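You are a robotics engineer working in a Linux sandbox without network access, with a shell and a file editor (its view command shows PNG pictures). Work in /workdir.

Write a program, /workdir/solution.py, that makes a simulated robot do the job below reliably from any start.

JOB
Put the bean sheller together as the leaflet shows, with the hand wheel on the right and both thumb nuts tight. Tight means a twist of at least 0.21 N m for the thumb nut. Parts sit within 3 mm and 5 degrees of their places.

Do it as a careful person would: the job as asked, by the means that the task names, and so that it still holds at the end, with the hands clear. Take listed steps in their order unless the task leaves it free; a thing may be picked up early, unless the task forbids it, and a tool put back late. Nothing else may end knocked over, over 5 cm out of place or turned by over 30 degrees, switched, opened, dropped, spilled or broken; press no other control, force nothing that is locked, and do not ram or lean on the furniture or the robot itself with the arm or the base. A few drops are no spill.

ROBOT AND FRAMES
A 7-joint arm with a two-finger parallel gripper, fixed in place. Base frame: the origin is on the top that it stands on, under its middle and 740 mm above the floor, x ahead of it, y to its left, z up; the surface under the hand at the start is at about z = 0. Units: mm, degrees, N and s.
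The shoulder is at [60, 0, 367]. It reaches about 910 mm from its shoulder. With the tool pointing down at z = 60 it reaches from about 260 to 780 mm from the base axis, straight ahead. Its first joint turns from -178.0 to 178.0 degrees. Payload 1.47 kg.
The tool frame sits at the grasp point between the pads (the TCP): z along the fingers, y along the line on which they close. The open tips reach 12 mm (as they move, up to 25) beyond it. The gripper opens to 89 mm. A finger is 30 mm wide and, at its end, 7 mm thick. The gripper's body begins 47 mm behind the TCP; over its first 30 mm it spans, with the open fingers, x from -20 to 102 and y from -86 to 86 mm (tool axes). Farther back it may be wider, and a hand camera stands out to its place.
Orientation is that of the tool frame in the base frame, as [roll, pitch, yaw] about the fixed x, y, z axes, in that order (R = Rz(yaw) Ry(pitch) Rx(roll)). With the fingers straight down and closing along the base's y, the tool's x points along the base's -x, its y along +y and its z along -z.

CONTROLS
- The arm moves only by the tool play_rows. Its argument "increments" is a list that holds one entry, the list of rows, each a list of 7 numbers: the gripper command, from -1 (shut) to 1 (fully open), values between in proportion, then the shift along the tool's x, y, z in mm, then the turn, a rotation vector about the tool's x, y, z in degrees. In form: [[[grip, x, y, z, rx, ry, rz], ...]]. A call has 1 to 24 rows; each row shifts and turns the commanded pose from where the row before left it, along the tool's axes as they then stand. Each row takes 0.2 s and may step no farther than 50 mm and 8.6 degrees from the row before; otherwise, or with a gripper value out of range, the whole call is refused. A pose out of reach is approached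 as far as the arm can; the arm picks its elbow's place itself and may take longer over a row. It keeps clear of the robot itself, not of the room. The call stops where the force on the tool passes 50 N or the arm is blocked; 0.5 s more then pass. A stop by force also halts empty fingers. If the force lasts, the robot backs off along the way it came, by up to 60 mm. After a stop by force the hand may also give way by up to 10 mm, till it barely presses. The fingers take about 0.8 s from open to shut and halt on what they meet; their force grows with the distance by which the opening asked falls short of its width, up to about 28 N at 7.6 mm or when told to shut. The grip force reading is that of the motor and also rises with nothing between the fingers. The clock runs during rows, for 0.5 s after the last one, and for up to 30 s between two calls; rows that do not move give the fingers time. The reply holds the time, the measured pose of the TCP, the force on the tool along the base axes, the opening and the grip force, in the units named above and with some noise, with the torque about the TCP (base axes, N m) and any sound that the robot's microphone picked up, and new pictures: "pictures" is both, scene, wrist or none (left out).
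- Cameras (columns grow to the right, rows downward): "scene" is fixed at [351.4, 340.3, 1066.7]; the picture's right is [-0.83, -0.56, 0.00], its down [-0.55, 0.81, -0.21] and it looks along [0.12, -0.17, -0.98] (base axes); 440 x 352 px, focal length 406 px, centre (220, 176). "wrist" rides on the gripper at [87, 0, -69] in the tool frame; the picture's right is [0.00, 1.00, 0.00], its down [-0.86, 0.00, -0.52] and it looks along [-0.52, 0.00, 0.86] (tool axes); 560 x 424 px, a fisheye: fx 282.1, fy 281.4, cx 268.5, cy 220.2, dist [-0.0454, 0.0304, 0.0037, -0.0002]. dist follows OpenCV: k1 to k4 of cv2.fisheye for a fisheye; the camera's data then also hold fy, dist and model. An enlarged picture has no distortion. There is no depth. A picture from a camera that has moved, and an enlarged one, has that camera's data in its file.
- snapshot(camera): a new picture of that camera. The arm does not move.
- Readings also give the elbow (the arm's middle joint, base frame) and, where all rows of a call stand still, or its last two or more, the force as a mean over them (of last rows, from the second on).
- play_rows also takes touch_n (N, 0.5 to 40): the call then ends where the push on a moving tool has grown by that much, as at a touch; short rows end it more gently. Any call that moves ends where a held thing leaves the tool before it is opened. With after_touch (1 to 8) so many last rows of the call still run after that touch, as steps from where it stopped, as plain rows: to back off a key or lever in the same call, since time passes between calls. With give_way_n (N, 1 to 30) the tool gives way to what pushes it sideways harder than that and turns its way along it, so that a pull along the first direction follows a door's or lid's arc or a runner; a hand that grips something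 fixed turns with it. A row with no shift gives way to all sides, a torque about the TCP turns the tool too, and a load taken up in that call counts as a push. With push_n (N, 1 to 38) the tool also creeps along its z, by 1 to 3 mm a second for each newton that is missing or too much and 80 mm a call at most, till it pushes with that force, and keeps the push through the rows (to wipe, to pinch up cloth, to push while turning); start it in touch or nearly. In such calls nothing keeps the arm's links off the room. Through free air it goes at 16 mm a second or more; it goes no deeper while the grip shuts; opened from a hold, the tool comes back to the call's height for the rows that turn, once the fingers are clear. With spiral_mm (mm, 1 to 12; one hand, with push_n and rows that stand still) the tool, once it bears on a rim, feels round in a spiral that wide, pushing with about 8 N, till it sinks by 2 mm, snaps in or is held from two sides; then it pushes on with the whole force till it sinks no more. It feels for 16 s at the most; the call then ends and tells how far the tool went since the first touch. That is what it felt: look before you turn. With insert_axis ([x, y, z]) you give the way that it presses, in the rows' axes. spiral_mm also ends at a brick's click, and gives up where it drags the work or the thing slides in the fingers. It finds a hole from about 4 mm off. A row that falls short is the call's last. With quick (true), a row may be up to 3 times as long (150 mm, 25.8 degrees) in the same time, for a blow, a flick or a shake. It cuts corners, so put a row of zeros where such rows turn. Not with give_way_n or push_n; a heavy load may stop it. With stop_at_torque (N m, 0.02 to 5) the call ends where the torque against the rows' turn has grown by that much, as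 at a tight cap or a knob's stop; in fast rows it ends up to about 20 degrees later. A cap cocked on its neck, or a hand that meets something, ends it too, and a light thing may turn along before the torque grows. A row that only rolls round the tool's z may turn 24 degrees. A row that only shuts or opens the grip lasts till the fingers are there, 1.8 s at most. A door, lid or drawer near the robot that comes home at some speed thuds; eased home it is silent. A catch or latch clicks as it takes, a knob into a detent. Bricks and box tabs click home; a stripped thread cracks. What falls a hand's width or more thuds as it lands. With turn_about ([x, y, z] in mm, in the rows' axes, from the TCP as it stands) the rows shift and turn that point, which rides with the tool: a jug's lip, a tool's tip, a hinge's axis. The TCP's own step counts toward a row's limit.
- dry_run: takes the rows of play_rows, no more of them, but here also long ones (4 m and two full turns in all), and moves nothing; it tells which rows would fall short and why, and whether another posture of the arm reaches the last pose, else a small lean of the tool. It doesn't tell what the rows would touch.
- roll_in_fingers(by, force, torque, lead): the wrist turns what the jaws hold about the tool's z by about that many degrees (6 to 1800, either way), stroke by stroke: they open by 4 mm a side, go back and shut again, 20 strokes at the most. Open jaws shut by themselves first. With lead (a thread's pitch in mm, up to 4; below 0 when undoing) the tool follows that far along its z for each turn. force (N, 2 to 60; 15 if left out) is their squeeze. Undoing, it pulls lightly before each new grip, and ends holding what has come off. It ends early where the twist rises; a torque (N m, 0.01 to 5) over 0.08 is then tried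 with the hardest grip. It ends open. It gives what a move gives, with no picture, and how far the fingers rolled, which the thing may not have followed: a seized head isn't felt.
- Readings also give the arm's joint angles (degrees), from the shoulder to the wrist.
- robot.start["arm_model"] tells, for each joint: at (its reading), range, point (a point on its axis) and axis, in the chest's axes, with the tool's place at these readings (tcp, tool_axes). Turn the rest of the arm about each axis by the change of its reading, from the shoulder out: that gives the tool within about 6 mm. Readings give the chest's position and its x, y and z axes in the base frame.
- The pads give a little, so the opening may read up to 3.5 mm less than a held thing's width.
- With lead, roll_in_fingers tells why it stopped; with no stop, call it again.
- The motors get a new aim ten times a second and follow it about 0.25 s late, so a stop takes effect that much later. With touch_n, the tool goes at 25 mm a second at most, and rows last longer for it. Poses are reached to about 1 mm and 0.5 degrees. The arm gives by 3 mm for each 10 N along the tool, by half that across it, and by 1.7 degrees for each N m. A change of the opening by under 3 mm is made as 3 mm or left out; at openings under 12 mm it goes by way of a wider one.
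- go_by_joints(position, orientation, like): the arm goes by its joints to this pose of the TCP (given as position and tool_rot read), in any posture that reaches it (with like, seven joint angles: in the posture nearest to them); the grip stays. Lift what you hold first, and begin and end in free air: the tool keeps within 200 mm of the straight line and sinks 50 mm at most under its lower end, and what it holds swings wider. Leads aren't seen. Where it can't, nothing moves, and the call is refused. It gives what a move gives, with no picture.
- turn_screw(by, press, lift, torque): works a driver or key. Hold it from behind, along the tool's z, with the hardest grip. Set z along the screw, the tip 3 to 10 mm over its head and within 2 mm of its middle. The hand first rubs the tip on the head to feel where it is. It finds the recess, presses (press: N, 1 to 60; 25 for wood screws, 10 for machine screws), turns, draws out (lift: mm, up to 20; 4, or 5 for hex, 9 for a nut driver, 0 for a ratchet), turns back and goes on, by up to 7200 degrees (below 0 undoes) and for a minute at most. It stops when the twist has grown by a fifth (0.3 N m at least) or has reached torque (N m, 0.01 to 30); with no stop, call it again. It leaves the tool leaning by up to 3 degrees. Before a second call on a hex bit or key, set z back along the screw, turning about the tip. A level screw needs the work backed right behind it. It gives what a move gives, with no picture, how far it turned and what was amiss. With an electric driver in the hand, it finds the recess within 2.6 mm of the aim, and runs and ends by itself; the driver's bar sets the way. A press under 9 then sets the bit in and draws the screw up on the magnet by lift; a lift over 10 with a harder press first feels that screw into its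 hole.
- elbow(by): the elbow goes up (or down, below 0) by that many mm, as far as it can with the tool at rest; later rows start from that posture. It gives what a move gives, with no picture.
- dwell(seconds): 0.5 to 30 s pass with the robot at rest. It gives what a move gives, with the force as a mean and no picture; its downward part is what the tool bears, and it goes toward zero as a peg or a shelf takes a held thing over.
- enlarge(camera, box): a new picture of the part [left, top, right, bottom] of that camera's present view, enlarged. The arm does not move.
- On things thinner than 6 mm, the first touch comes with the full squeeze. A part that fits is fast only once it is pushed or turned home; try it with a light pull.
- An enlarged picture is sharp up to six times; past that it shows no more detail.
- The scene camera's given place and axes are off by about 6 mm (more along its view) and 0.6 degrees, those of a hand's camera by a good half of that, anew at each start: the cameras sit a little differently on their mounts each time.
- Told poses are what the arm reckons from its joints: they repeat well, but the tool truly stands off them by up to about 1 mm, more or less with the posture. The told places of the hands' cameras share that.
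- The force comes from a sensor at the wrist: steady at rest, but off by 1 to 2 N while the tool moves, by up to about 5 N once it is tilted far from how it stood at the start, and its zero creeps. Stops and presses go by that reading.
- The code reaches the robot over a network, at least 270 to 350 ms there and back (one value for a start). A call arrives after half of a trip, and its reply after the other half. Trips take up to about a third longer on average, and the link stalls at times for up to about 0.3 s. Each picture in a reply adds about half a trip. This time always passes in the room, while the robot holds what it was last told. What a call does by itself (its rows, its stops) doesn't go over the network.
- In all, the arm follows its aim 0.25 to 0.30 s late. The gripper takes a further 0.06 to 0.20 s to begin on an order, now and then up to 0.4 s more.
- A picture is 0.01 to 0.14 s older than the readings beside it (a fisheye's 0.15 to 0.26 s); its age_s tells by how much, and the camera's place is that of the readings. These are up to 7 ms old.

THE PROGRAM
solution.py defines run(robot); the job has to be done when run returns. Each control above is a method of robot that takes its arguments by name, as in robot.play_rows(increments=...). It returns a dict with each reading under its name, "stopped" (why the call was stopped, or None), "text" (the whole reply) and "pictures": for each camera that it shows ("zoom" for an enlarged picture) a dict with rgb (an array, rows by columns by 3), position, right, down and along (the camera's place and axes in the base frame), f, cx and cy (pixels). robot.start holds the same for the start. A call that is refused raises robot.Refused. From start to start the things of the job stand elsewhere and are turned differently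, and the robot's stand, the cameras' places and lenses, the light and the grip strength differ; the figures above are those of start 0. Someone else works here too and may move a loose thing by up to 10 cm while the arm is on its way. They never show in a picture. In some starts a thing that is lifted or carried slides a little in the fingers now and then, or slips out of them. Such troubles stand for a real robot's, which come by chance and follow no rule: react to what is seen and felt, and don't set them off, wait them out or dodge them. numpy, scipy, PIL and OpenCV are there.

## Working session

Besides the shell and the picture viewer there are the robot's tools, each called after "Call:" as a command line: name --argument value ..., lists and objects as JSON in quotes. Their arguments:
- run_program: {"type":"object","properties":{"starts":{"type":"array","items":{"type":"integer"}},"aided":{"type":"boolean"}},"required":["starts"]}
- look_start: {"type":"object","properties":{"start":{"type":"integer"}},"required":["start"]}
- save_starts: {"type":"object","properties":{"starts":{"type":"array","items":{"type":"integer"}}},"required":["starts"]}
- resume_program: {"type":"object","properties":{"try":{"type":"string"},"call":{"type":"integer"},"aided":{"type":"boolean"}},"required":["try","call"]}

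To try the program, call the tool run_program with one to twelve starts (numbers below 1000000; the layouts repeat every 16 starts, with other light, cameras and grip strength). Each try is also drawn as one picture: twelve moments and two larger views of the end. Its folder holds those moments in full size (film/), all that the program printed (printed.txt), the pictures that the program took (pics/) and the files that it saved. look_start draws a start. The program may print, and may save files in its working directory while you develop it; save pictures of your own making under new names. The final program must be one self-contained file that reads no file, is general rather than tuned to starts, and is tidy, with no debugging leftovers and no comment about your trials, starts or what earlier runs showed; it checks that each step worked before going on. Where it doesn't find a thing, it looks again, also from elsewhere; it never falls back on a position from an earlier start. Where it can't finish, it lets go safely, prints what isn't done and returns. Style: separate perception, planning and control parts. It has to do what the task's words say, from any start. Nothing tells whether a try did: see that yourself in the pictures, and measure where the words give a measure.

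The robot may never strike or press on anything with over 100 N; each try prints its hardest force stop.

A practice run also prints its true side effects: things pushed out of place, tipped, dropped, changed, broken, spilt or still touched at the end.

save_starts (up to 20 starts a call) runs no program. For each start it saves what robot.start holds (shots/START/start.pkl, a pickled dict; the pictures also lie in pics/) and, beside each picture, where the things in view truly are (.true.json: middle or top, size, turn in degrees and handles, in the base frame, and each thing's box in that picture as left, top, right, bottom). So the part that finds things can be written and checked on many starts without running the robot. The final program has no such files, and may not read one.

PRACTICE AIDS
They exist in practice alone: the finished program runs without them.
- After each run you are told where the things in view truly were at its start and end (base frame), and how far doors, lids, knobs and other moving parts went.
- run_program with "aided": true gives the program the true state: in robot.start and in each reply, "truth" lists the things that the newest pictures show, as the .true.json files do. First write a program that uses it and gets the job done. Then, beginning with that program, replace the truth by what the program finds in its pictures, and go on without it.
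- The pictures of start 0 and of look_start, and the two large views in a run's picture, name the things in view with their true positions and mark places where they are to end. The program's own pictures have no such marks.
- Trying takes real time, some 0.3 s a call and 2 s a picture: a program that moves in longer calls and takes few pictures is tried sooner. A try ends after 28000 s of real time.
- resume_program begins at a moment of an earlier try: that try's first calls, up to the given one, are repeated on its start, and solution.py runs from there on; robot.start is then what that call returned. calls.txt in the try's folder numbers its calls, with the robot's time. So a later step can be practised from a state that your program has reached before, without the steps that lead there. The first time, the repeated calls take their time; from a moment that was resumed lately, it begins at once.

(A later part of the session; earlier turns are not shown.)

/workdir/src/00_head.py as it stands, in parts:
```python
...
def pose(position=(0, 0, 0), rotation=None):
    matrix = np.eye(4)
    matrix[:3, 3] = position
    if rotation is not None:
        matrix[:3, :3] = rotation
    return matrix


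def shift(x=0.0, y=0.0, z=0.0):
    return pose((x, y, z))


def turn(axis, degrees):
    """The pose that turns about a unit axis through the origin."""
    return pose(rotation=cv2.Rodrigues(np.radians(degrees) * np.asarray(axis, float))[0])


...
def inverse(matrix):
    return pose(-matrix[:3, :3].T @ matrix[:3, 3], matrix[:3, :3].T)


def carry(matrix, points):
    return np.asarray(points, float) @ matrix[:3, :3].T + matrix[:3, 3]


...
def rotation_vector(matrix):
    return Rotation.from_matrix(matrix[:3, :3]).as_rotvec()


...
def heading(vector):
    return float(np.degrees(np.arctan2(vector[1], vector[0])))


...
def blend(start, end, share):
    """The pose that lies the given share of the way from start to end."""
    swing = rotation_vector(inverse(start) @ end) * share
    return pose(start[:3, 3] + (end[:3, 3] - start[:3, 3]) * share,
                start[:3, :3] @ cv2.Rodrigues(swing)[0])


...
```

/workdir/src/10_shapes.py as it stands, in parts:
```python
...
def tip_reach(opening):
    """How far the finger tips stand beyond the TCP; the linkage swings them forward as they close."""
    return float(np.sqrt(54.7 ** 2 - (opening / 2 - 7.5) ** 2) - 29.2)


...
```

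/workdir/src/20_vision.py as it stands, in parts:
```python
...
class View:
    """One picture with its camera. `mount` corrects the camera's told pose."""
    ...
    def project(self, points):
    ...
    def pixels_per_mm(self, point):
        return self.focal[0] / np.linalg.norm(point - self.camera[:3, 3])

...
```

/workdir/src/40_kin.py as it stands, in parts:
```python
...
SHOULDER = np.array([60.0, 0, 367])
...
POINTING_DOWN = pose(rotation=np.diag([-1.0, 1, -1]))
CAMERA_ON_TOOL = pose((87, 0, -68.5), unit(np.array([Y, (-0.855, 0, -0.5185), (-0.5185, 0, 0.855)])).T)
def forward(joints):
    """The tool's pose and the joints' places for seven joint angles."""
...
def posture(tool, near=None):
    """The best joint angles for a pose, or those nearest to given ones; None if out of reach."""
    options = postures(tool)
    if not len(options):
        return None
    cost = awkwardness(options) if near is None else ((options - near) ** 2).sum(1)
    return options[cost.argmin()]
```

```bash
cd /workdir; cat > dev/ctl0.py <<'E'
import pickle
np.set_printoptions(suppress=True,precision=2,linewidth=150)
class Arm:
    def __init__(self, robot):
        self.robot, self.grip = robot, 1.0
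        self._note(robot.start); self.shots=[]
    def _note(self, reply):
        self.tool = pose(reply["position"], Rotation.from_euler("xyz", reply["tool_rot"], degrees=True).as_matrix())
        self.joints = np.array(reply["joint angles"], float)
        self.opening = reply["grip_width"]; self.reply=reply
        return reply
    def rows(self, target, step=45.0, start=None):
        start=self.tool if start is None else start
        swing = np.degrees(rotation_vector(inverse(start) @ target))
        way = target[:3, 3] - start[:3, 3]
        count = max(1, int(np.ceil(max(np.linalg.norm(way) / step, np.linalg.norm(swing) / 8))))
        return [[self.grip, *map(float, way / count @ blend(start, target, i / count)[:3, :3]), *map(float, swing / count)] for i in range(count)]
    def play(self, rows, **o): return self._note(self.robot.play_rows(increments=[rows], **o))
    def line(self, target, step=45.0, **o): return self.play(self.rows(target, step), **o)
    def swing(self, joints):
        t=forward(joints)[0]
        return self._note(self.robot.go_by_joints(position=t[:3,3].tolist(), orientation=Rotation.from_matrix(t[:3,:3]).as_euler("xyz",degrees=True).tolist(), like=list(map(float,joints))))
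    def set(self,w):
        self.grip=float(np.clip(w/44.4-1,-1,1)); return self.play([[self.grip,0,0,0,0,0,0]])
    def keep(self,p,name,**k):
        self.shots.append(dict(p,name=name,tool=self.tool.copy(),opening=self.opening,**k)); return View(p)
    def snap(self,name):
        r=self.robot.snapshot(camera='wrist'); return self.keep(r['pictures']['wrist'],name,truth=r.get('truth')),r.get('truth')
    def zoom(self,v,P,size,name,**k):
        u=v.project(np.array(P,float)); h=max(size*v.pixels_per_mm(P)/2,30)
        b=[int(max(0,u[0]-h)),int(max(0,u[1]-h)),int(min(560,u[0]+h)),int(min(424,u[1]+h))]
        return self.keep(self.robot.enlarge(camera='wrist',box=b)['pictures']['zoom'],name,box=b,**k)
    def save(self): pickle.dump(self.shots,open('shots.pkl','wb'))
E
cat > dev/e4.py <<'E'
def run(robot):
    a=Arm(robot)
    a.line(shift(0,0,400-a.tool[2,3])@a.tool)
    T=shift(400,0,250)@turn(Z,120)@POINTING_DOWN
    def e(r,T): print(r['clock'],a.tool[:3,3]-T[:3,3],np.degrees(rotation_vector(a.tool@inverse(T))),r['force'],r['stopped'])
    e(a.swing(posture(T)),T)
    for i in range(3): e(a.play([[1,0,0,0,0,0,0]]),T)
    print('dwell'); e(a._note(robot.dwell(seconds=1)),T)
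    print('corr')
    for i in range(4): e(a.line(T),T)
    print('steps .3')
    for i in range(6): e(a.play([[1,0,.3,0,0,0,0]]),T)
    print('corr')
    for i in range(2): e(a.line(T),T)
    T2=shift(0,0,-60)@T
    print('down'); e(a.line(T2,10),T2); e(a.line(T2),T2);e(a.line(T2),T2)
    print('up touch'); e(a.line(T,10,touch_n=5),T); e(a.line(T2,5,touch_n=5),T2); print(a.reply['text'])
    print('big');T3=shift(100,100,0)@T2@turn(Z,60); e(a.line(T3),T3);e(a.play([[1,0,0,0,0,0,0]]),T3); e(a.line(T3),T3);e(a.line(T3),T3)
    for i in range(3):
        v,_=a.snap('x'); print((inverse(a.tool)@v.told)[:3,3],np.degrees(rotation_vector(inverse(a.tool@CAMERA_ON_TOOL)@v.told)),v.told[:3,3]); 
    for i in range(3):
        a.play([[1,0,0,0,0,0,0]]);v,_=a.snap('x'); print((inverse(a.tool)@v.told)[:3,3],np.degrees(rotation_vector(inverse(a.tool@CAMERA_ON_TOOL)@v.told)),v.told[:3,3], (inverse(forward(a.joints)[0])@v.told)[:3,3]); 
E
cat src/00_head.py src/10_shapes.py src/20_vision.py src/40_kin.py dev/ctl0.py dev/e4.py > solution.py
```

```text
(no output)
```

Call:
run_program --starts '[0]' --aided true

```text
start 0: the program ran to its end; ended at 46 s after 36 calls; force stops 0; side effects: none; picture: runs/009_start0/film.png
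truly, at the start (base frame, mm): sheller frame middle [533.0, 58.0, 63.0], turned -47.0 degrees; roller bearing middle [695.0, 324.0, 14.0], turned 43.0 degrees; roller bearing middle [589.0, 334.0, 14.0], turned -30.0 degrees; roller bearing middle [429.0, 160.0, 14.0], turned 96.0 degrees; roller bearing middle [665.0, 284.0, 14.0], turned 123.0 degrees; drive roller middle [317.0, -58.0, 36.0], turned -162.0 degrees; pressure roller middle [347.0, -124.0, 36.0], turned -162.0 degrees; feed chute middle [572.0, 457.0, 37.0], turned 125.0 degrees; finger guard middle [822.0, 234.0, 18.0], turned -138.0 degrees; thumb nut middle [524.0, -281.0, 9.0], turned -11.0 degrees; thumb nut middle [483.0, -226.0, 9.0], turned -27.0 degrees; roller rest middle [335.0, -89.0, 20.0], turned -162.0 degrees; onion powder jar middle [175.0, -354.0, 41.0], turned -128.0 degrees; celery salt jar middle [119.0, -297.0, 41.0], turned -138.0 degrees; bouillon jar middle [120.0, -409.0, 41.0], turned -133.0 degrees; allspice jar middle [64.0, -352.0, 41.0], turned -137.0 degrees
truly, at the end (base frame, mm): sheller frame middle [533.0, 58.0, 63.0], turned -47.0 degrees; roller bearing middle [695.0, 324.0, 14.0], turned 43.0 degrees; roller bearing middle [589.0, 334.0, 14.0], turned -30.0 degrees; roller bearing middle [429.0, 160.0, 14.0], turned 96.0 degrees; roller bearing middle [665.0, 284.0, 14.0], turned 123.0 degrees; drive roller middle [317.0, -58.0, 36.0], turned -162.0 degrees; pressure roller middle [347.0, -124.0, 36.0], turned -162.0 degrees; feed chute middle [572.0, 457.0, 37.0], turned 125.0 degrees; finger guard middle [822.0, 234.0, 18.0], turned -138.0 degrees; thumb nut middle [524.0, -281.0, 9.0], turned -11.0 degrees; sheller leaflet middle [703.0, -79.0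, 133.0], turned -133.0 degrees; roller rest middle [335.0, -89.0, 20.0], turned -162.0 degrees
 [0.1, -0.1, -0.1] None
4.8 [-0.3  0.1 -0.1] [-0.19  0.12  0.1 ] [0.0, -0.2, -0.1] None
5.9 [-0.4  0.1 -0.1] [-0.19  0.12  0.1 ] [0.1, -0.1, 0.0] None
7.0 [-0.4  0.1 -0.1] [-0.19  0.12  0.1 ] [0.0, 0.0, 0.1] None
dwell
8.9 [-0.4  0.1 -0.1] [-0.19  0.12  0.1 ] [0.0, 0.0, -0.1] None
corr
10.0 [-0.5  0.1 -0.3] [ 0.15 -0.26  0.1 ] [0.0, -0.2, 0.0] None
11.1 [ 1.5 -0.2  0.6] [-0.14  0.04 -0.4 ] [0.0, -0.1, 0.0] None
12.2 [-0.6 -0.1  0.3] [-0.19  0.12  0.1 ] [0.1, 0.0, -0.2] None
13.3 [-0.3  0.1 -0.7] [ 0.58 -0.01  0.1 ] [0.0, -0.1, 0.0] None
steps .3
14.3 [-0.3 -0.1 -0.6] [ 0.58 -0.01  0.1 ] [0.0, 0.0, 0.0] None
15.4 [-0.3 -0.1 -0.6] [ 0.58 -0.01  0.1 ] [0.0, -0.1, 0.1] None
16.5 [-0.3 -0.1 -0.6] [ 0.58 -0.01  0.1 ] [-0.1, -0.1, 0.0] None
17.6 [-1.1 -0.7 -0.9] [ 0.58 -0.01  0.1 ] [-0.2, 0.0, 0.0] None
18.7 [-1.  -0.6 -0.9] [ 0.58 -0.01  0.1 ] [-0.1, -0.1, 0.0] None
19.9 [-1.  -0.6 -0.9] [ 0.58 -0.01  0.1 ] [-0.2, 0.1, 0.0] None
corr
21.0 [-0.2 -0.3  0.4] [-0.19  0.12  0.1 ] [0.1, -0.1, 0.1] None
22.1 [-0.3 -0.2  0.4] [-0.19  0.12  0.1 ] [0.2, -0.1, 0.1] None
down
24.4 [-0.2  0.4 -0.6] [ 0.1  -0.17  0.1 ] [-0.1, 0.0, 0.2] None
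25.5 [-0.1  0.4 -0.3] [ 0.15 -0.26 -0.4 ] [-0.1, 0.1, -0.1] None
26.6 [ 1.1 -0.2  1.1] [-0.15  0.26  0.1 ] [0.0, 0.0, 0.0] None
up touch
29.8 [-0.5 -0.3 -0.7] [ 0.15 -0.26  0.1 ] [0.1, -0.1, 0.0] None
33.1 [-0.9 -0.5  0.1] [-0.15  0.26  0.1 ] [0.1, 0.0, 0.0] None
clock: 33.1
position: [399.1, -0.5, 190.1]
tool_rot: [179.7, 0.0, -59.9]
force: [0.1, 0.0, 0.0]
moment: [-0.01, 0.02, 0.0]
grip_width: 88.7
grip_force: 0.0
joint angles: [-0.5, -10.8, 0.5, 153.9, -0.1, 37.2, 60.0]
elbow: [57.2, 1.0, 665.0]
joints allow a turn about the tool's z of: [120.0, -280.0]
chest position: [0.1, 0.1, 366.9]
chest axes: [[1.0, 0.0, 0.0], [0.0, 1.0, 0.0], [0.0, 0.0, 1.0]]
big
35.6 [0.5 0.4 0.5] [ 0.26 -0.15 -0.3 ] [-0.4, 0.0, -0.1] None
36.7 [0.4 0.1 0.8] [ 0.35 -0.2  -0.2 ] [0.0, 0.0, 0.0] None
37.8 [ 0.4 -0.1 -0.3] [-0.41 -0.11 -0.2 ] [0.1, -0.1, 0.3] None
38.9 [ 0.1 -0.1  0.8] [0.1  0.17 0.3 ] [-0.3, -0.2, -0.1] None
[ 86.8    0.23 -68.2 ] [ 0.08 -0.11 -0.01] [457.1  24.5 259. ]
[ 86.89   0.18 -68.1 ] [ 0.09 -0.11  0.01] [457.1  24.4 258.9]
[ 86.89   0.18 -68.1 ] [ 0.09 -0.11  0.01] [457.1  24.4 258.9]
[ 87.12  -0.23 -68.05] [-0.01 -0.11  0.01] [457.1  24.4 258.9] [ 86.99   0.04 -68.03]
[ 87.12  -0.23 -68.05] [-0.01 -0.11  0.01] [457.1  24.4 258.9] [ 86.99   0.04 -68.03]
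[ 87.12  -0.23 -68.05] [-0.01 -0.11  0.01] [457.1  24.4 258.9] [ 86.99   0.04 -68.03]
```

```bash
cd /workdir; cat runs/009*/printed.txt | cut -c1-200 | head -32
```

```text
3.7 [-0.5  0.5 -0.4] [-0.24  0.21  0.3 ] [0.1, -0.1, -0.1] None
4.8 [-0.3  0.1 -0.1] [-0.19  0.12  0.1 ] [0.0, -0.2, -0.1] None
5.9 [-0.4  0.1 -0.1] [-0.19  0.12  0.1 ] [0.1, -0.1, 0.0] None
7.0 [-0.4  0.1 -0.1] [-0.19  0.12  0.1 ] [0.0, 0.0, 0.1] None
dwell
8.9 [-0.4  0.1 -0.1] [-0.19  0.12  0.1 ] [0.0, 0.0, -0.1] None
corr
10.0 [-0.5  0.1 -0.3] [ 0.15 -0.26  0.1 ] [0.0, -0.2, 0.0] None
11.1 [ 1.5 -0.2  0.6] [-0.14  0.04 -0.4 ] [0.0, -0.1, 0.0] None
12.2 [-0.6 -0.1  0.3] [-0.19  0.12  0.1 ] [0.1, 0.0, -0.2] None
13.3 [-0.3  0.1 -0.7] [ 0.58 -0.01  0.1 ] [0.0, -0.1, 0.0] None
steps .3
14.3 [-0.3 -0.1 -0.6] [ 0.58 -0.01  0.1 ] [0.0, 0.0, 0.0] None
15.4 [-0.3 -0.1 -0.6] [ 0.58 -0.01  0.1 ] [0.0, -0.1, 0.1] None
16.5 [-0.3 -0.1 -0.6] [ 0.58 -0.01  0.1 ] [-0.1, -0.1, 0.0] None
17.6 [-1.1 -0.7 -0.9] [ 0.58 -0.01  0.1 ] [-0.2, 0.0, 0.0] None
18.7 [-1.  -0.6 -0.9] [ 0.58 -0.01  0.1 ] [-0.1, -0.1, 0.0] None
19.9 [-1.  -0.6 -0.9] [ 0.58 -0.01  0.1 ] [-0.2, 0.1, 0.0] None
corr
21.0 [-0.2 -0.3  0.4] [-0.19  0.12  0.1 ] [0.1, -0.1, 0.1] None
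22.1 [-0.3 -0.2  0.4] [-0.19  0.12  0.1 ] [0.2, -0.1, 0.1] None
down
24.4 [-0.2  0.4 -0.6] [ 0.1  -0.17  0.1 ] [-0.1, 0.0, 0.2] None
25.5 [-0.1  0.4 -0.3] [ 0.15 -0.26 -0.4 ] [-0.1, 0.1, -0.1] None
26.6 [ 1.1 -0.2  1.1] [-0.15  0.26  0.1 ] [0.0, 0.0, 0.0] None
up touch
29.8 [-0.5 -0.3 -0.7] [ 0.15 -0.26  0.1 ] [0.1, -0.1, 0.0] None
33.1 [-0.9 -0.5  0.1] [-0.15  0.26  0.1 ] [0.1, 0.0, 0.0] None
clock: 33.1
position: [399.1, -0.5, 190.1]
tool_rot: [179.7, 0.0, -59.9]
force: [0.1, 0.0, 0.0]
```

```bash
cd /workdir; cat > dev/e4.py <<'E'
def run(robot):
    a=Arm(robot)
    a.line(shift(0,0,400-a.tool[2,3])@a.tool)
    T=shift(400,0,250)@turn(Z,180)@POINTING_DOWN
    a.swing(posture(T))
    C=[T]
    def go(T2,step=45,**o):
        r=a.play(a.rows(T2,step,C[0]),**o); C[0]=T2
        print(T2[:3,3]-T[:3,3],'err',a.tool[:3,3]-T2[:3,3],np.degrees(rotation_vector(a.tool@inverse(T2))),a.joints)
    print(a.tool[:3,3]-T[:3,3])
    print('y steps')
    for i in range(1,9): go(shift(0,.3*i,0)@T)
    print('x steps')
    for i in range(1,9): go(shift(.3*i,2.4,0)@T)
    print('with z')
    for i in range(8): go(shift(0,.3*i,-10*(i%2))@T)
    for i in range(8): go(shift(.3*i,0,-10*(i%2))@T)
    print('rot')
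    for i in range(6): go(T@turn(Y,.2*i))
    print('rot z')
    for i in range(6): go(shift(0,0,-10*(i%2))@T@turn(Y,.2*i))
    print('far')
    for i in range(6): go(shift(50*i,30*i,-10*(i%2))@T)
E
cat src/00_head.py src/10_shapes.py src/20_vision.py src/40_kin.py dev/ctl0.py dev/e4.py > solution.py
```

```text
(no output)
```

Call:
run_program --starts '[0]' --aided true

```text
start 0: the program ran to its end; ended at 62 s after 52 calls; force stops 0; side effects: none; picture: runs/010_start0/film.png
truly, at the start (base frame, mm): sheller frame middle [533.0, 58.0, 63.0], turned -47.0 degrees; roller bearing middle [695.0, 324.0, 14.0], turned 43.0 degrees; roller bearing middle [589.0, 334.0, 14.0], turned -30.0 degrees; roller bearing middle [429.0, 160.0, 14.0], turned 96.0 degrees; roller bearing middle [665.0, 284.0, 14.0], turned 123.0 degrees; drive roller middle [317.0, -58.0, 36.0], turned -162.0 degrees; pressure roller middle [347.0, -124.0, 36.0], turned -162.0 degrees; feed chute middle [572.0, 457.0, 37.0], turned 125.0 degrees; finger guard middle [822.0, 234.0, 18.0], turned -138.0 degrees; thumb nut middle [524.0, -281.0, 9.0], turned -11.0 degrees; thumb nut middle [483.0, -226.0, 9.0], turned -27.0 degrees; roller rest middle [335.0, -89.0, 20.0], turned -162.0 degrees; onion powder jar middle [175.0, -354.0, 41.0], turned -128.0 degrees; celery salt jar middle [119.0, -297.0, 41.0], turned -138.0 degrees; bouillon jar middle [120.0, -409.0, 41.0], turned -133.0 degrees; allspice jar middle [64.0, -352.0, 41.0], turned -137.0 degrees
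truly, at the end (base frame, mm): sheller frame middle [533.0, 58.0, 63.0], turned -47.0 degrees; roller bearing middle [695.0, 324.0, 14.0], turned 43.0 degrees; roller bearing middle [589.0, 334.0, 14.0], turned -30.0 degrees; roller bearing middle [429.0, 160.0, 14.0], turned 96.0 degrees; roller bearing middle [665.0, 284.0, 14.0], turned 123.0 degrees; drive roller middle [317.0, -58.0, 36.0], turned -162.0 degrees; pressure roller middle [347.0, -124.0, 36.0], turned -162.0 degrees; feed chute middle [572.0, 457.0, 37.0], turned 125.0 degrees; finger guard middle [822.0, 234.0, 18.0], turned -138.0 degrees; thumb nut middle [483.0, -226.0, 9.0], turned -27.0 degrees; sheller leaflet middle [703.0, -79.0, 133.0], turned -133.0 degrees
rr [-0.4 -0.1 -0.1] [-0.3  0.  -0.2] [ -0.3 -19.2   0.4 149.9  -0.2  49.4   0.4]
[  0.3   0.  -10. ] err [-0.6 -0.4  0. ] [-0.3  0.1 -0.2] [ -0.3 -17.9   0.4 150.6  -0.2  47.5   0.4]
[0.6 0.  0. ] err [-0.4  0.7  0.3] [-0.3  0.  -0.2] [ -0.3 -19.1   0.5 149.7  -0.2  49.4   0.5]
[  0.9   0.  -10. ] err [-0.2  0.3 -0.2] [-0.3  0.1 -0.2] [ -0.3 -17.7   0.5 150.4  -0.2  47.4   0.5]
[1.2 0.  0. ] err [0.2 0.1 0.1] [-0.3  0.  -0.2] [ -0.3 -18.8   0.4 149.5  -0.2  49.3   0.4]
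[  1.5   0.  -10. ] err [-0.3 -0.5 -0.2] [-0.3  0.1 -0.2] [ -0.3 -17.6   0.4 150.4  -0.2  47.3   0.4]
[1.8 0.  0. ] err [ 0.1  0.5 -0.2] [-0.3  0.  -0.2] [ -0.2 -18.7   0.5 149.5  -0.2  49.3   0.5]
[  2.1   0.  -10. ] err [ 0.2  0.7 -0.2] [-0.3  0.1 -0.2] [ -0.3 -17.4   0.5 150.2  -0.2  47.3   0.5]
rot
[0. 0. 0.] err [-0.7  0.2 -0.2] [-0.3  0.  -0.2] [ -0.3 -19.3   0.4 149.9  -0.2  49.3   0.4]
[0. 0. 0.] err [ 0.2  0.5 -0.6] [-0.  -0.2 -0.2] [ -0.2 -19.4   0.3 150.1   0.1  48.9   0.1]
[0. 0. 0.] err [ 0.1  0.4 -0.5] [ 0.   0.  -0.2] [ -0.2 -19.4   0.3 150.2   0.1  48.9   0.1]
[0. 0. 0.] err [ 0.1  0.4 -0.6] [ 0.   0.2 -0.2] [ -0.2 -19.4   0.3 150.2   0.1  48.9   0.1]
[0. 0. 0.] err [ 0.1  0.3 -0.6] [ 0.   0.4 -0.2] [ -0.2 -19.4   0.3 150.2   0.1  48.9   0.1]
[0. 0. 0.] err [-0.1  0.4 -0.7] [-0.1 -0.1 -0.2] [ -0.2 -20.    0.4 150.8   0.   48.1   0.3]
rot z
[0. 0. 0.] err [ 0.   0.4 -0.4] [ 0.1 -0.  -0.2] [ -0.2 -19.2   0.2 149.9   0.2  49.3   0.1]
[  0.   0. -10.] err [-0.9 -0.2 -0.5] [ 0.1  0.2 -0.2] [ -0.2 -18.    0.2 150.8   0.2  47.3   0. ]
[0. 0. 0.] err [0.1 0.3 0.3] [ 0.1  0.2 -0.1] [ -0.2 -19.3   0.2 149.9   0.2  49.1   0. ]
[  0.   0. -10.] err [-0.7  0.3 -0.5] [ 0.1  0.4 -0.2] [ -0.2 -18.2   0.2 151.    0.2  47.    0. ]
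[0. 0. 0.] err [-0.4 -0.1  0.3] [-0.1 -0.2 -0.2] [ -0.3 -20.    0.3 150.7   0.   48.3   0.2]
[  0.   0. -10.] err [-0.1 -0.1 -0.2] [-0.1  0.1 -0.2] [ -0.3 -18.7   0.3 151.5   0.   46.2   0.2]
far
[0. 0. 0.] err [-0.6 -0.2  0.4] [ 0.1 -0.2 -0.2] [ -0.2 -19.5   0.2 150.1   0.2  49.2   0. ]
[ 50.  30. -10.] err [-0.3  0.2 -0.5] [-0.  -0.2 -0.2] [  1.5  -7.9   2.9 141.2   0.6  46.5   4.1]
[100.  60.   0.] err [-0.1  0.  -0.4] [-0.1  0.1 -0.1] [  3.    0.9   4.8 129.5  -0.2  49.7   8. ]
[150.  90. -10.] err [-0.2 -0.4 -0.5] [-0.1  0.1 -0.1] [  4.8  11.4   5.9 118.1  -1.6  50.8  11.6]
[200. 120.   0.] err [ 0.4  0.4 -0.1] [-0.1  0.1 -0.1] [  6.8  20.4   6.4 103.7  -2.7  56.2  14.5]
[250. 150. -10.] err [ 0.4 -0.1  0.6] [-0.1  0.  -0.1] [ 9.2 31.6  6.4 88.3 -3.9 60.5 16.7]
```

```bash
cd /workdir; cat runs/010*/printed.txt | cut -c1-200 | head -42
```

```text
[-0.3  0.2 -0.3]
y steps
[0.  0.3 0. ] err [-0.2 -0.4 -0.1] [-0.3  0.  -0.2] [ -0.3 -19.1   0.4 149.7  -0.2  49.4   0.4]
[0.  0.6 0. ] err [-0.2 -0.7 -0.1] [-0.3  0.  -0.2] [ -0.3 -19.1   0.4 149.7  -0.2  49.4   0.4]
[0.  0.9 0. ] err [ 0.2  0.6 -0.2] [-0.3  0.  -0.2] [ -0.2 -19.    0.6 149.7  -0.1  49.4   0.6]
[0.  1.2 0. ] err [ 0.1  0.2 -0.3] [-0.3  0.  -0.2] [ -0.2 -19.    0.6 149.7  -0.1  49.4   0.6]
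[0.  1.5 0. ] err [ 0.1 -0.1 -0.3] [-0.3  0.  -0.2] [ -0.2 -19.    0.6 149.7  -0.1  49.4   0.6]
[0.  1.8 0. ] err [ 0.1 -0.4 -0.3] [-0.3  0.  -0.2] [ -0.2 -19.    0.6 149.7  -0.1  49.4   0.6]
[0.  2.1 0. ] err [-0.5  0.2 -0.1] [-0.3  0.  -0.2] [ -0.1 -19.2   0.7 149.8  -0.1  49.4   0.7]
[0.  2.4 0. ] err [-0.4 -0.2 -0.1] [-0.3  0.  -0.2] [ -0.2 -19.1   0.7 149.8  -0.1  49.4   0.7]
x steps
[0.3 2.4 0. ] err [ 0.2  0.2 -0.1] [-0.3  0.  -0.2] [ -0.1 -19.    0.7 149.6  -0.1  49.4   0.8]
[0.6 2.4 0. ] err [-0.1  0.1 -0.1] [-0.3  0.  -0.2] [ -0.1 -19.    0.7 149.6  -0.1  49.4   0.8]
[0.9 2.4 0. ] err [-0.4  0.1 -0.1] [-0.3  0.  -0.2] [ -0.1 -19.    0.7 149.6  -0.1  49.4   0.8]
[1.2 2.4 0. ] err [-0.7  0.1 -0.1] [-0.3  0.  -0.2] [ -0.1 -19.    0.7 149.6  -0.1  49.4   0.8]
[1.5 2.4 0. ] err [ 0.3 -0.2 -0.3] [-0.3  0.1 -0.2] [ -0.1 -18.6   0.7 149.4  -0.1  49.3   0.7]
[1.8 2.4 0. ] err [ 0.  -0.1 -0.2] [-0.3  0.  -0.2] [ -0.1 -18.7   0.7 149.4  -0.1  49.3   0.7]
[2.1 2.4 0. ] err [-0.3 -0.1 -0.2] [-0.3  0.  -0.2] [ -0.1 -18.7   0.7 149.4  -0.1  49.3   0.7]
[2.4 2.4 0. ] err [-0.6 -0.1 -0.2] [-0.3  0.  -0.2] [ -0.1 -18.7   0.7 149.4  -0.1  49.3   0.7]
with z
[0. 0. 0.] err [ 0.  -0.5 -0.2] [-0.3  0.  -0.2] [ -0.3 -19.1   0.4 149.8  -0.2  49.3   0.4]
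[  0.    0.3 -10. ] err [-0.4  0.5 -0.2] [-0.3  0.1 -0.2] [ -0.2 -17.9   0.5 150.6  -0.2  47.4   0.5]
[0.  0.6 0. ] err [0.3 0.1 0.3] [-0.3  0.  -0.2] [ -0.3 -19.1   0.5 149.7  -0.1  49.4   0.5]
[  0.    0.9 -10. ] err [-0.7  0.3  0.2] [-0.3  0.1 -0.2] [ -0.2 -18.1   0.5 150.7  -0.1  47.5   0.6]
[0.  1.2 0. ] err [-0.1  0.5 -0.4] [-0.3  0.  -0.2] [ -0.2 -19.1   0.6 149.8  -0.1  49.3   0.6]
[  0.    1.5 -10. ] err [-0.3  0.3 -0.3] [-0.3  0.1 -0.1] [ -0.2 -17.9   0.6 150.6  -0.1  47.3   0.6]
[0.  1.8 0. ] err [0.3 0.3 0.4] [-0.3  0.  -0.2] [ -0.1 -19.1   0.6 149.7  -0.1  49.4   0.7]
[  0.    2.1 -10. ] err [-0.7  0.3 -0.5] [-0.3  0.1 -0.2] [ -0.1 -18.    0.7 150.7  -0.1  47.4   0.7]
[0. 0. 0.] err [-0.4 -0.1 -0.1] [-0.3  0.  -0.2] [ -0.3 -19.2   0.4 149.9  -0.2  49.4   0.4]
[  0.3   0.  -10. ] err [-0.6 -0.4  0. ] [-0.3  0.1 -0.2] [ -0.3 -17.9   0.4 150.6  -0.2  47.5   0.4]
[0.6 0.  0. ] err [-0.4  0.7  0.3] [-0.3  0.  -0.2] [ -0.3 -19.1   0.5 149.7  -0.2  49.4   0.5]
[  0.9   0.  -10. ] err [-0.2  0.3 -0.2] [-0.3  0.1 -0.2] [ -0.3 -17.7   0.5 150.4  -0.2  47.4   0.5]
[1.2 0.  0. ] err [0.2 0.1 0.1] [-0.3  0.  -0.2] [ -0.3 -18.8   0.4 149.5  -0.2  49.3   0.4]
[  1.5   0.  -10. ] err [-0.3 -0.5 -0.2] [-0.3  0.1 -0.2] [ -0.3 -17.6   0.4 150.4  -0.2  47.3   0.4]
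[1.8 0.  0. ] err [ 0.1  0.5 -0.2] [-0.3  0.  -0.2] [ -0.2 -18.7   0.5 149.5  -0.2  49.3   0.5]
[  2.1   0.  -10. ] err [ 0.2  0.7 -0.2] [-0.3  0.1 -0.2] [ -0.3 -17.4   0.5 150.2  -0.2  47.3   0.5]
rot
[0. 0. 0.] err [-0.7  0.2 -0.2] [-0.3  0.  -0.2] [ -0.3 -19.3   0.4 149.9  -0.2  49.3   0.4]
[0. 0. 0.] err [ 0.2  0.5 -0.6] [-0.  -0.2 -0.2] [ -0.2 -19.4   0.3 150.1   0.1  48.9   0.1]
[0. 0. 0.] err [ 0.1  0.4 -0.5] [ 0.   0.  -0.2] [ -0.2 -19.4   0.3 150.2   0.1  48.9   0.1]
[0. 0. 0.] err [ 0.1  0.4 -0.6] [ 0.   0.2 -0.2] [ -0.2 -19.4   0.3 150.2   0.1  48.9   0.1]
[0. 0. 0.] err [ 0.1  0.3 -0.6] [ 0.   0.4 -0.2] [ -0.2 -19.4   0.3 150.2   0.1  48.9   0.1]
```

```bash
cd /workdir; cat > dev/e5.py <<'E'
def run(robot):
    a=Arm(robot)
    a.line(shift(0,0,400-a.tool[2,3])@a.tool)
    n={};F=None
    azs=[-98,-74,-50,-26,-2,22,46,70]
    if a.tool[1,3]>0: azs=azs[::-1]
    for az in azs:
        T=shift(60,0,0)@turn(Z,az)@shift(400,0,400)@turn(Z,90)@POINTING_DOWN
        a.swing(posture(T))
        v,tr=a.snap('survey')
        for t in tr or []:
            if 'jar' in t['name'] or 'spice' in t['name']: continue
            k=(t['name'],tuple(np.round(np.array(t['centre'])/30)));u=v.project(np.array(t['centre']))
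            if t['name']=='sheller frame': F=np.array(t['centre'])
            if 40<u[0]<520 and 25<u[1]<235 and k not in n:
                n[k]=1; a.zoom(v,np.array(t['centre']),max(np.linalg.norm(t['size'])*1.25,80),'zoom',thing=t)
        if az==-2:
            for w in (88.8,30):
                a.set(w);h=w/2
                for s in(-1,1): a.zoom(v,carry(a.tool,(0,s*(h+4),tip_reach(w)-15)),70,'pad')
            a.set(88.8)
    az=heading(F-SHOULDER)
    for j7,z in((-135,300),(-45,380),(45,300),(135,380)):
        R=turn(Z,az+180-j7)@POINTING_DOWN
        T=pose(F*[1,1,0]+[0,0,z]+R[:3,0]*(0 if z==300 else 20))@R
        q=posture(T)
        if q is None: continue
        try: a.swing(q)
        except robot.Refused as e: print(e); continue
        v,tr=a.snap('over');a.zoom(v,F,250,'cal')
    a.save()
E
cat src/00_head.py src/10_shapes.py src/20_vision.py src/40_kin.py dev/ctl0.py dev/e5.py > solution.py
```

```text
(no output)
```

Call:
run_program --starts '[96,97,98,99,100,101,102,103]' --aided true

```text
start 96: the program ran to its end; ended at 56 s after 49 calls; force stops 0; side effects: none; picture: runs/011_start96/film.png
truly, at the start (base frame, mm): sheller frame middle [534.0, 58.0, 63.0], turned -47.0 degrees; roller bearing middle [695.0, 324.0, 14.0], turned 43.0 degrees; roller bearing middle [589.0, 334.0, 14.0], turned -30.0 degrees; roller bearing middle [429.0, 160.0, 14.0], turned 96.0 degrees; roller bearing middle [665.0, 284.0, 14.0], turned 123.0 degrees; drive roller middle [317.0, -58.0, 36.0], turned -162.0 degrees; pressure roller middle [347.0, -124.0, 36.0], turned -162.0 degrees; feed chute middle [572.0, 457.0, 37.0], turned 125.0 degrees; finger guard middle [822.0, 234.0, 18.0], turned -138.0 degrees; thumb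 nut middle [524.0, -281.0, 9.0], turned -11.0 degrees; thumb nut middle [483.0, -226.0, 9.0], turned -27.0 degrees; sheller leaflet middle [703.0, -79.0, 133.0], turned -133.0 degrees; roller rest middle [335.0, -89.0, 20.0], turned -162.0 degrees
truly, at the end (base frame, mm): sheller frame middle [534.0, 58.0, 63.0], turned -47.0 degrees; roller bearing middle [695.0, 324.0, 14.0], turned 43.0 degrees; roller bearing middle [589.0, 334.0, 14.0], turned -30.0 degrees; roller bearing middle [429.0, 160.0, 14.0], turned 96.0 degrees; roller bearing middle [665.0, 284.0, 14.0], turned 123.0 degrees; drive roller middle [317.0, -58.0, 36.0], turned -162.0 degrees; pressure roller middle [347.0, -124.0, 36.0], turned -162.0 degrees; feed chute middle [572.0, 457.0, 37.0], turned 125.0 degrees; finger guard middle [822.0, 234.0, 18.0], turned -138.0 degrees; thumb nut middle [524.0, -281.0, 9.0], turned -11.0 degrees; thumb nut middle [483.0, -226.0, 9.0], turned -27.0 degrees; sheller leaflet middle [703.0, -79.0, 133.0], turned -133.0 degrees; roller rest middle [335.0, -89.0, 20.0], turned -162.0 degrees

start 97: the program ran to its end; ended at 56 s after 49 calls; force stops 0; side effects: none; picture: runs/011_start97/film.png
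truly, at the start (base frame, mm): sheller frame middle [316.0, 246.0, 63.0], turned -69.0 degrees; roller bearing middle [147.0, 248.0, 14.0], turned 61.0 degrees; roller bearing middle [328.0, 618.0, 14.0], turned -85.0 degrees; roller bearing middle [154.0, 94.0, 14.0], turned 48.0 degrees; roller bearing middle [192.0, 432.0, 14.0], turned -94.0 degrees; drive roller middle [266.0, -93.0, 36.0], turned -78.0 degrees; pressure roller middle [335.0, -70.0, 36.0], turned -78.0 degrees; feed chute middle [212.0, 584.0, 37.0], turned 102.0 degrees; finger guard middle [344.0, 484.0, 18.0], turned 31.0 degrees; thumb nut middle [323.0, 34.0, 9.0], turned -4.0 degrees; thumb nut middle [446.0, -122.0, 9.0], turned -17.0 degrees; sheller leaflet middle [526.0, 169.0, 133.0], turned -90.0 degrees
truly, at the end (base frame, mm): sheller frame middle [316.0, 246.0, 63.0], turned -69.0 degrees; roller bearing middle [147.0, 248.0, 14.0], turned 61.0 degrees; roller bearing middle [328.0, 618.0, 14.0], turned -85.0 degrees; roller bearing middle [154.0, 94.0, 14.0], turned 48.0 degrees; roller bearing middle [192.0, 432.0, 14.0], turned -94.0 degrees; drive roller middle [266.0, -93.0, 36.0], turned -78.0 degrees; pressure roller middle [335.0, -70.0, 36.0], turned -78.0 degrees; feed chute middle [212.0, 584.0, 37.0], turned 102.0 degrees; finger guard middle [344.0, 484.0, 18.0], turned 31.0 degrees; thumb nut middle [323.0, 34.0, 9.0], turned -4.0 degrees; thumb nut middle [446.0, -122.0, 9.0], turned -17.0 degrees; sheller leaflet middle [526.0, 169.0, 133.0], turned -90.0 degrees

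start 98: the program ran to its end; ended at 53 s after 49 calls; force stops 0; side effects: none; picture: runs/011_start98/film.png
truly, at the start (base frame, mm): sheller frame middle [279.0, 112.0, 63.0], turned -100.0 degrees; roller bearing middle [408.0, 93.0, 14.0], turned -55.0 degrees; roller bearing middle [395.0, 438.0, 14.0], turned -95.0 degrees; roller bearing middle [204.0, 363.0, 14.0], turned -37.0 degrees; roller bearing middle [409.0, 32.0, 14.0], turned -173.0 degrees; drive roller middle [190.0, -127.0, 36.0], turned -77.0 degrees; pressure roller middle [258.0, -103.0, 36.0], turned -77.0 degrees; feed chute middle [355.0, 346.0, 37.0], turned 125.0 degrees; finger guard middle [86.0, 397.0, 18.0], turned -38.0 degrees; thumb nut middle [426.0, -45.0, 9.0], turned 127.0 degrees; thumb nut middle [437.0, -231.0, 9.0], turned 154.0 degrees; sheller leaflet middle [567.0, 133.0, 133.0], turned -90.0 degrees; roller rest middle [223.0, -111.0, 20.0], turned -77.0 degrees
truly, at the end (base frame, mm): sheller frame middle [279.0, 112.0, 63.0], turned -100.0 degrees; roller bearing middle [408.0, 93.0, 14.0], turned -55.0 degrees; roller bearing middle [395.0, 438.0, 14.0], turned -95.0 degrees; roller bearing middle [204.0, 363.0, 14.0], turned -37.0 degrees; roller bearing middle [409.0, 32.0, 14.0], turned -173.0 degrees; drive roller middle [190.0, -127.0, 36.0], turned -77.0 degrees; pressure roller middle [258.0, -103.0, 36.0], turned -77.0 degrees; feed chute middle [355.0, 346.0, 37.0], turned 125.0 degrees; finger guard middle [86.0, 397.0, 18.0], turned -38.0 degrees; thumb nut middle [426.0, -45.0, 9.0], turned 127.0 degrees; thumb nut middle [437.0, -231.0, 9.0], turned 154.0 degrees; sheller leaflet middle [567.0, 133.0, 133.0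], turned -90.0 degrees; roller rest middle [223.0, -111.0, 20.0], turned -77.0 degrees

start 99: the program ran to its end; ended at 56 s after 49 calls; force stops 1, the hardest at 104 N; side effects: none; picture: runs/011_start99/film.png
truly, at the start (base frame, mm): sheller frame middle [289.0, -175.0, 63.0], turned -96.0 degrees; roller bearing middle [548.0, 129.0, 14.0], turned -4.0 degrees; roller bearing middle [401.0, 79.0, 14.0], turned -133.0 degrees; roller bearing middle [412.0, 235.0, 14.0], turned -138.0 degrees; roller bearing middle [424.0, 163.0, 14.0], turned -177.0 degrees; drive roller middle [183.0, -394.0, 36.0], turned -94.0 degrees; pressure roller middle [255.0, -391.0, 36.0], turned -94.0 degrees; feed chute middle [263.0, 148.0, 37.0], turned 51.0 degrees; finger guard middle [530.0, 258.0, 18.0], turned 53.0 degrees; thumb nut middle [413.0, -275.0, 9.0], turned -123.0 degrees; thumb nut middle [459.0, -442.0, 9.0], turned 2.0 degrees; roller rest middle [219.0, -388.0, 20.0], turned -94.0 degrees; sheller leaflet middle [576.0, -150.0, 133.0], turned -90.0 degrees
truly, at the end (base frame, mm): sheller frame middle [289.0, -175.0, 63.0], turned -96.0 degrees; roller bearing middle [548.0, 129.0, 14.0], turned -4.0 degrees; roller bearing middle [401.0, 79.0, 14.0], turned -133.0 degrees; roller bearing middle [412.0, 235.0, 14.0], turned -138.0 degrees; roller bearing middle [424.0, 163.0, 14.0], turned -177.0 degrees; drive roller middle [183.0, -394.0, 36.0], turned -94.0 degrees; pressure roller middle [255.0, -391.0, 36.0], turned -94.0 degrees; feed chute middle [263.0, 148.0, 37.0], turned 51.0 degrees; finger guard middle [530.0, 258.0, 18.0], turned 53.0 degrees; thumb nut middle [413.0, -275.0, 9.0], turned -123.0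 degrees; thumb nut middle [459.0, -442.0, 9.0], turned 2.0 degrees; sheller leaflet middle [576.0, -150.0, 133.0], turned -90.0 degrees; roller rest middle [219.0, -388.0, 20.0], turned -94.0 degrees

start 100: the program ran to its end; ended at 58 s after 49 calls; force stops 0; side effects: none; picture: runs/011_start100/film.png
truly, at the start (base frame, mm): sheller frame middle [507.0, 80.0, 63.0], turned -160.0 degrees; roller bearing middle [745.0, 120.0, 14.0], turned 107.0 degrees; roller bearing middle [636.0, 26.0, 14.0], turned -126.0 degrees; roller bearing middle [453.0, 200.0, 14.0], turned -29.0 degrees; roller bearing middle [543.0, 381.0, 14.0], turned -77.0 degrees; drive roller middle [251.0, 23.0, 22.0], turned 31.0 degrees; pressure roller middle [404.0, -124.0, 36.0], turned -138.0 degrees; feed chute middle [642.0, 297.0, 37.0], turned 175.0 degrees; finger guard middle [836.0, 271.0, 18.0], turned -62.0 degrees; thumb nut middle [535.0, -90.0, 9.0], turned -165.0 degrees; thumb nut middle [491.0, -218.0, 9.0], turned 114.0 degrees
truly, at the end (base frame, mm): sheller frame middle [507.0, 80.0, 63.0], turned -160.0 degrees; roller bearing middle [745.0, 120.0, 14.0], turned 107.0 degrees; roller bearing middle [636.0, 26.0, 14.0], turned -126.0 degrees; roller bearing middle [453.0, 200.0, 14.0], turned -29.0 degrees; roller bearing middle [543.0, 381.0, 14.0], turned -77.0 degrees; drive roller middle [251.0, 23.0, 22.0], turned 31.0 degrees; pressure roller middle [404.0, -124.0, 36.0], turned -138.0 degrees; feed chute middle [642.0, 297.0, 37.0], turned 175.0 degrees; finger guard middle [836.0, 271.0, 18.0], turned -62.0 degrees; thumb nut middle [535.0, -90.0, 9.0], turned -165.0 degrees; thumb nut middle [491.0, -218.0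, 9.0], turned 114.0 degrees; sheller leaflet middle [723.0, -98.0, 133.0], turned -137.0 degrees; roller rest middle [380.0, -97.0, 20.0], turned -138.0 degrees

start 101: the program ran to its end; ended at 55 s after 49 calls; force stops 0; side effects: none; picture: runs/011_start101/film.png
truly, at the start (base frame, mm): sheller frame middle [291.0, 4.0, 63.0], turned 41.0 degrees; roller bearing middle [461.0, 26.0, 14.0], turned 88.0 degrees; roller bearing middle [591.0, -17.0, 14.0], turned 82.0 degrees; roller bearing middle [640.0, 245.0, 14.0], turned 71.0 degrees; roller bearing middle [486.0, 114.0, 14.0], turned 5.0 degrees; drive roller middle [127.0, -178.0, 21.0], turned -119.0 degrees; pressure roller middle [252.0, -222.0, 36.0], turned -130.0 degrees; feed chute middle [543.0, 226.0, 37.0], turned 62.0 degrees; finger guard middle [788.0, 12.0, 18.0], turned 110.0 degrees; thumb nut middle [382.0, -184.0, 9.0], turned 52.0 degrees; thumb nut middle [367.0, -357.0, 9.0], turned 8.0 degrees; roller rest middle [225.0, -199.0, 20.0], turned -130.0 degrees; sheller leaflet middle [600.0, -215.0, 133.0], turned -137.0 degrees; onion powder jar middle [34.0, -495.0, 41.0], turned -128.0 degrees; celery salt jar middle [-23.0, -438.0, 41.0], turned -138.0 degrees
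truly, at the end (base frame, mm): sheller frame middle [291.0, 4.0, 63.0], turned 41.0 degrees; roller bearing middle [461.0, 26.0, 14.0], turned 88.0 degrees; roller bearing middle [591.0, -17.0, 14.0], turned 82.0 degrees; roller bearing middle [640.0, 245.0, 14.0], turned 71.0 degrees; roller bearing middle [486.0, 114.0, 14.0], turned 5.0 degrees; drive roller middle [127.0, -178.0, 21.0], turned -119.0 degrees; pressure roller middle [252.0, -222.0, 36.0], turned -130.0 degrees; feed chute middle [543.0, 226.0, 37.0], turned 62.0 degrees; finger guard middle [788.0, 12.0, 18.0], turned 110.0 degrees; thumb nut middle [382.0, -184.0, 9.0], turned 52.0 degrees; thumb nut middle [367.0, -357.0, 9.0], turned 8.0 degrees; roller rest middle [225.0, -199.0, 20.0], turned -130.0 degrees

start 102: the program ran to its end; ended at 52 s after 47 calls; force stops 0; side effects: none; picture: runs/011_start102/film.png
truly, at the start (base frame, mm): sheller frame middle [289.0, -132.0, 63.0], turned 93.0 degrees; roller bearing middle [359.0, 305.0, 14.0], turned 40.0 degrees; roller bearing middle [396.0, 64.0, 14.0], turned -57.0 degrees; roller bearing middle [279.0, 25.0, 14.0], turned 108.0 degrees; roller bearing middle [200.0, 139.0, 14.0], turned -155.0 degrees; drive roller middle [185.0, -364.0, 36.0], turned -118.0 degrees; pressure roller middle [252.0, -391.0, 36.0], turned -118.0 degrees; feed chute middle [307.0, 211.0, 37.0], turned -5.0 degrees; finger guard middle [489.0, 257.0, 18.0], turned 73.0 degrees; thumb nut middle [398.0, -166.0, 9.0], turned 46.0 degrees; thumb nut middle [393.0, -417.0, 9.0], turned -147.0 degrees; sheller leaflet middle [565.0, -175.0, 133.0], turned -89.0 degrees; roller rest middle [220.0, -374.0, 20.0], turned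 -118.0 degrees
truly, at the end (base frame, mm): sheller frame middle [289.0, -132.0, 63.0], turned 93.0 degrees; roller bearing middle [359.0, 305.0, 14.0], turned 40.0 degrees; roller bearing middle [396.0, 64.0, 14.0], turned -57.0 degrees; roller bearing middle [279.0, 25.0, 14.0], turned 108.0 degrees; roller bearing middle [200.0, 139.0, 14.0], turned -155.0 degrees; drive roller middle [185.0, -364.0, 36.0], turned -118.0 degrees; pressure roller middle [252.0, -391.0, 36.0], turned -118.0 degrees; feed chute middle [307.0, 211.0, 37.0], turned -5.0 degrees; finger guard middle [489.0, 257.0, 18.0], turned 73.0 degrees; thumb nut middle [398.0, -166.0, 9.0], turned 46.0 degrees; thumb nut middle [393.0, -417.0, 9.0], turned -147.0 degrees; sheller leaflet middle [565.0, -175.0, 133.0], turned -89.0 degrees; roller rest middle [220.0, -374.0, 20.0], turned -118.0 degrees
it found no way there; nothing moved

start 103: the program ran to its end; ended at 52 s after 49 calls; force stops 0; side effects: none; picture: runs/011_start103/film.png
truly, at the start (base frame, mm): sheller frame middle [451.0, 140.0, 63.0], turned 8.0 degrees; roller bearing middle [653.0, 212.0, 14.0], turned 165.0 degrees; roller bearing middle [624.0, 275.0, 14.0], turned 57.0 degrees; roller bearing middle [498.0, -19.0, 14.0], turned -123.0 degrees; roller bearing middle [502.0, 392.0, 14.0], turned 90.0 degrees; drive roller middle [253.0, -77.0, 36.0], turned -138.0 degrees; pressure roller middle [308.0, -125.0, 36.0], turned -138.0 degrees; feed chute middle [564.0, 315.0, 37.0], turned -179.0 degrees; finger guard middle [880.0, 162.0, 18.0], turned 175.0 degrees; thumb nut middle [382.0, -27.0, 9.0], turned -100.0 degrees; thumb nut middle [375.0, -152.0, 9.0], turned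 -75.0 degrees; roller rest middle [283.0, -98.0, 20.0], turned -138.0 degrees; sheller leaflet middle [657.0, -90.0, 133.0], turned -135.0 degrees; onion powder jar middle [105.0, -354.0, 41.0], turned -128.0 degrees
truly, at the end (base frame, mm): sheller frame middle [451.0, 140.0, 63.0], turned 8.0 degrees; roller bearing middle [653.0, 212.0, 14.0], turned 165.0 degrees; roller bearing middle [624.0, 275.0, 14.0], turned 57.0 degrees; roller bearing middle [498.0, -19.0, 14.0], turned -123.0 degrees; roller bearing middle [502.0, 392.0, 14.0], turned 90.0 degrees; drive roller middle [253.0, -77.0, 36.0], turned -138.0 degrees; pressure roller middle [308.0, -125.0, 36.0], turned -138.0 degrees; feed chute middle [564.0, 315.0, 37.0], turned -179.0 degrees; finger guard middle [880.0, 162.0, 18.0], turned 175.0 degrees; thumb nut middle [382.0, -27.0, 9.0], turned -100.0 degrees; thumb nut middle [375.0, -152.0, 9.0], turned -75.0 degrees; sheller leaflet middle [657.0, -90.0, 133.0], turned -135.0 degrees
```

```bash
cd /workdir; ls runs; du -sh runs; df -h . | tail -1
```

```text
002_start1
003_start3
004_start3
005_start14
007_start0
008_start14
009_start0
010_start0
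011_start100
011_start101
011_start102
011_start103
011_start96
011_start97
011_start98
011_start99
436M	runs
/dev/vda        252G  1.8G   80G   3% /
```

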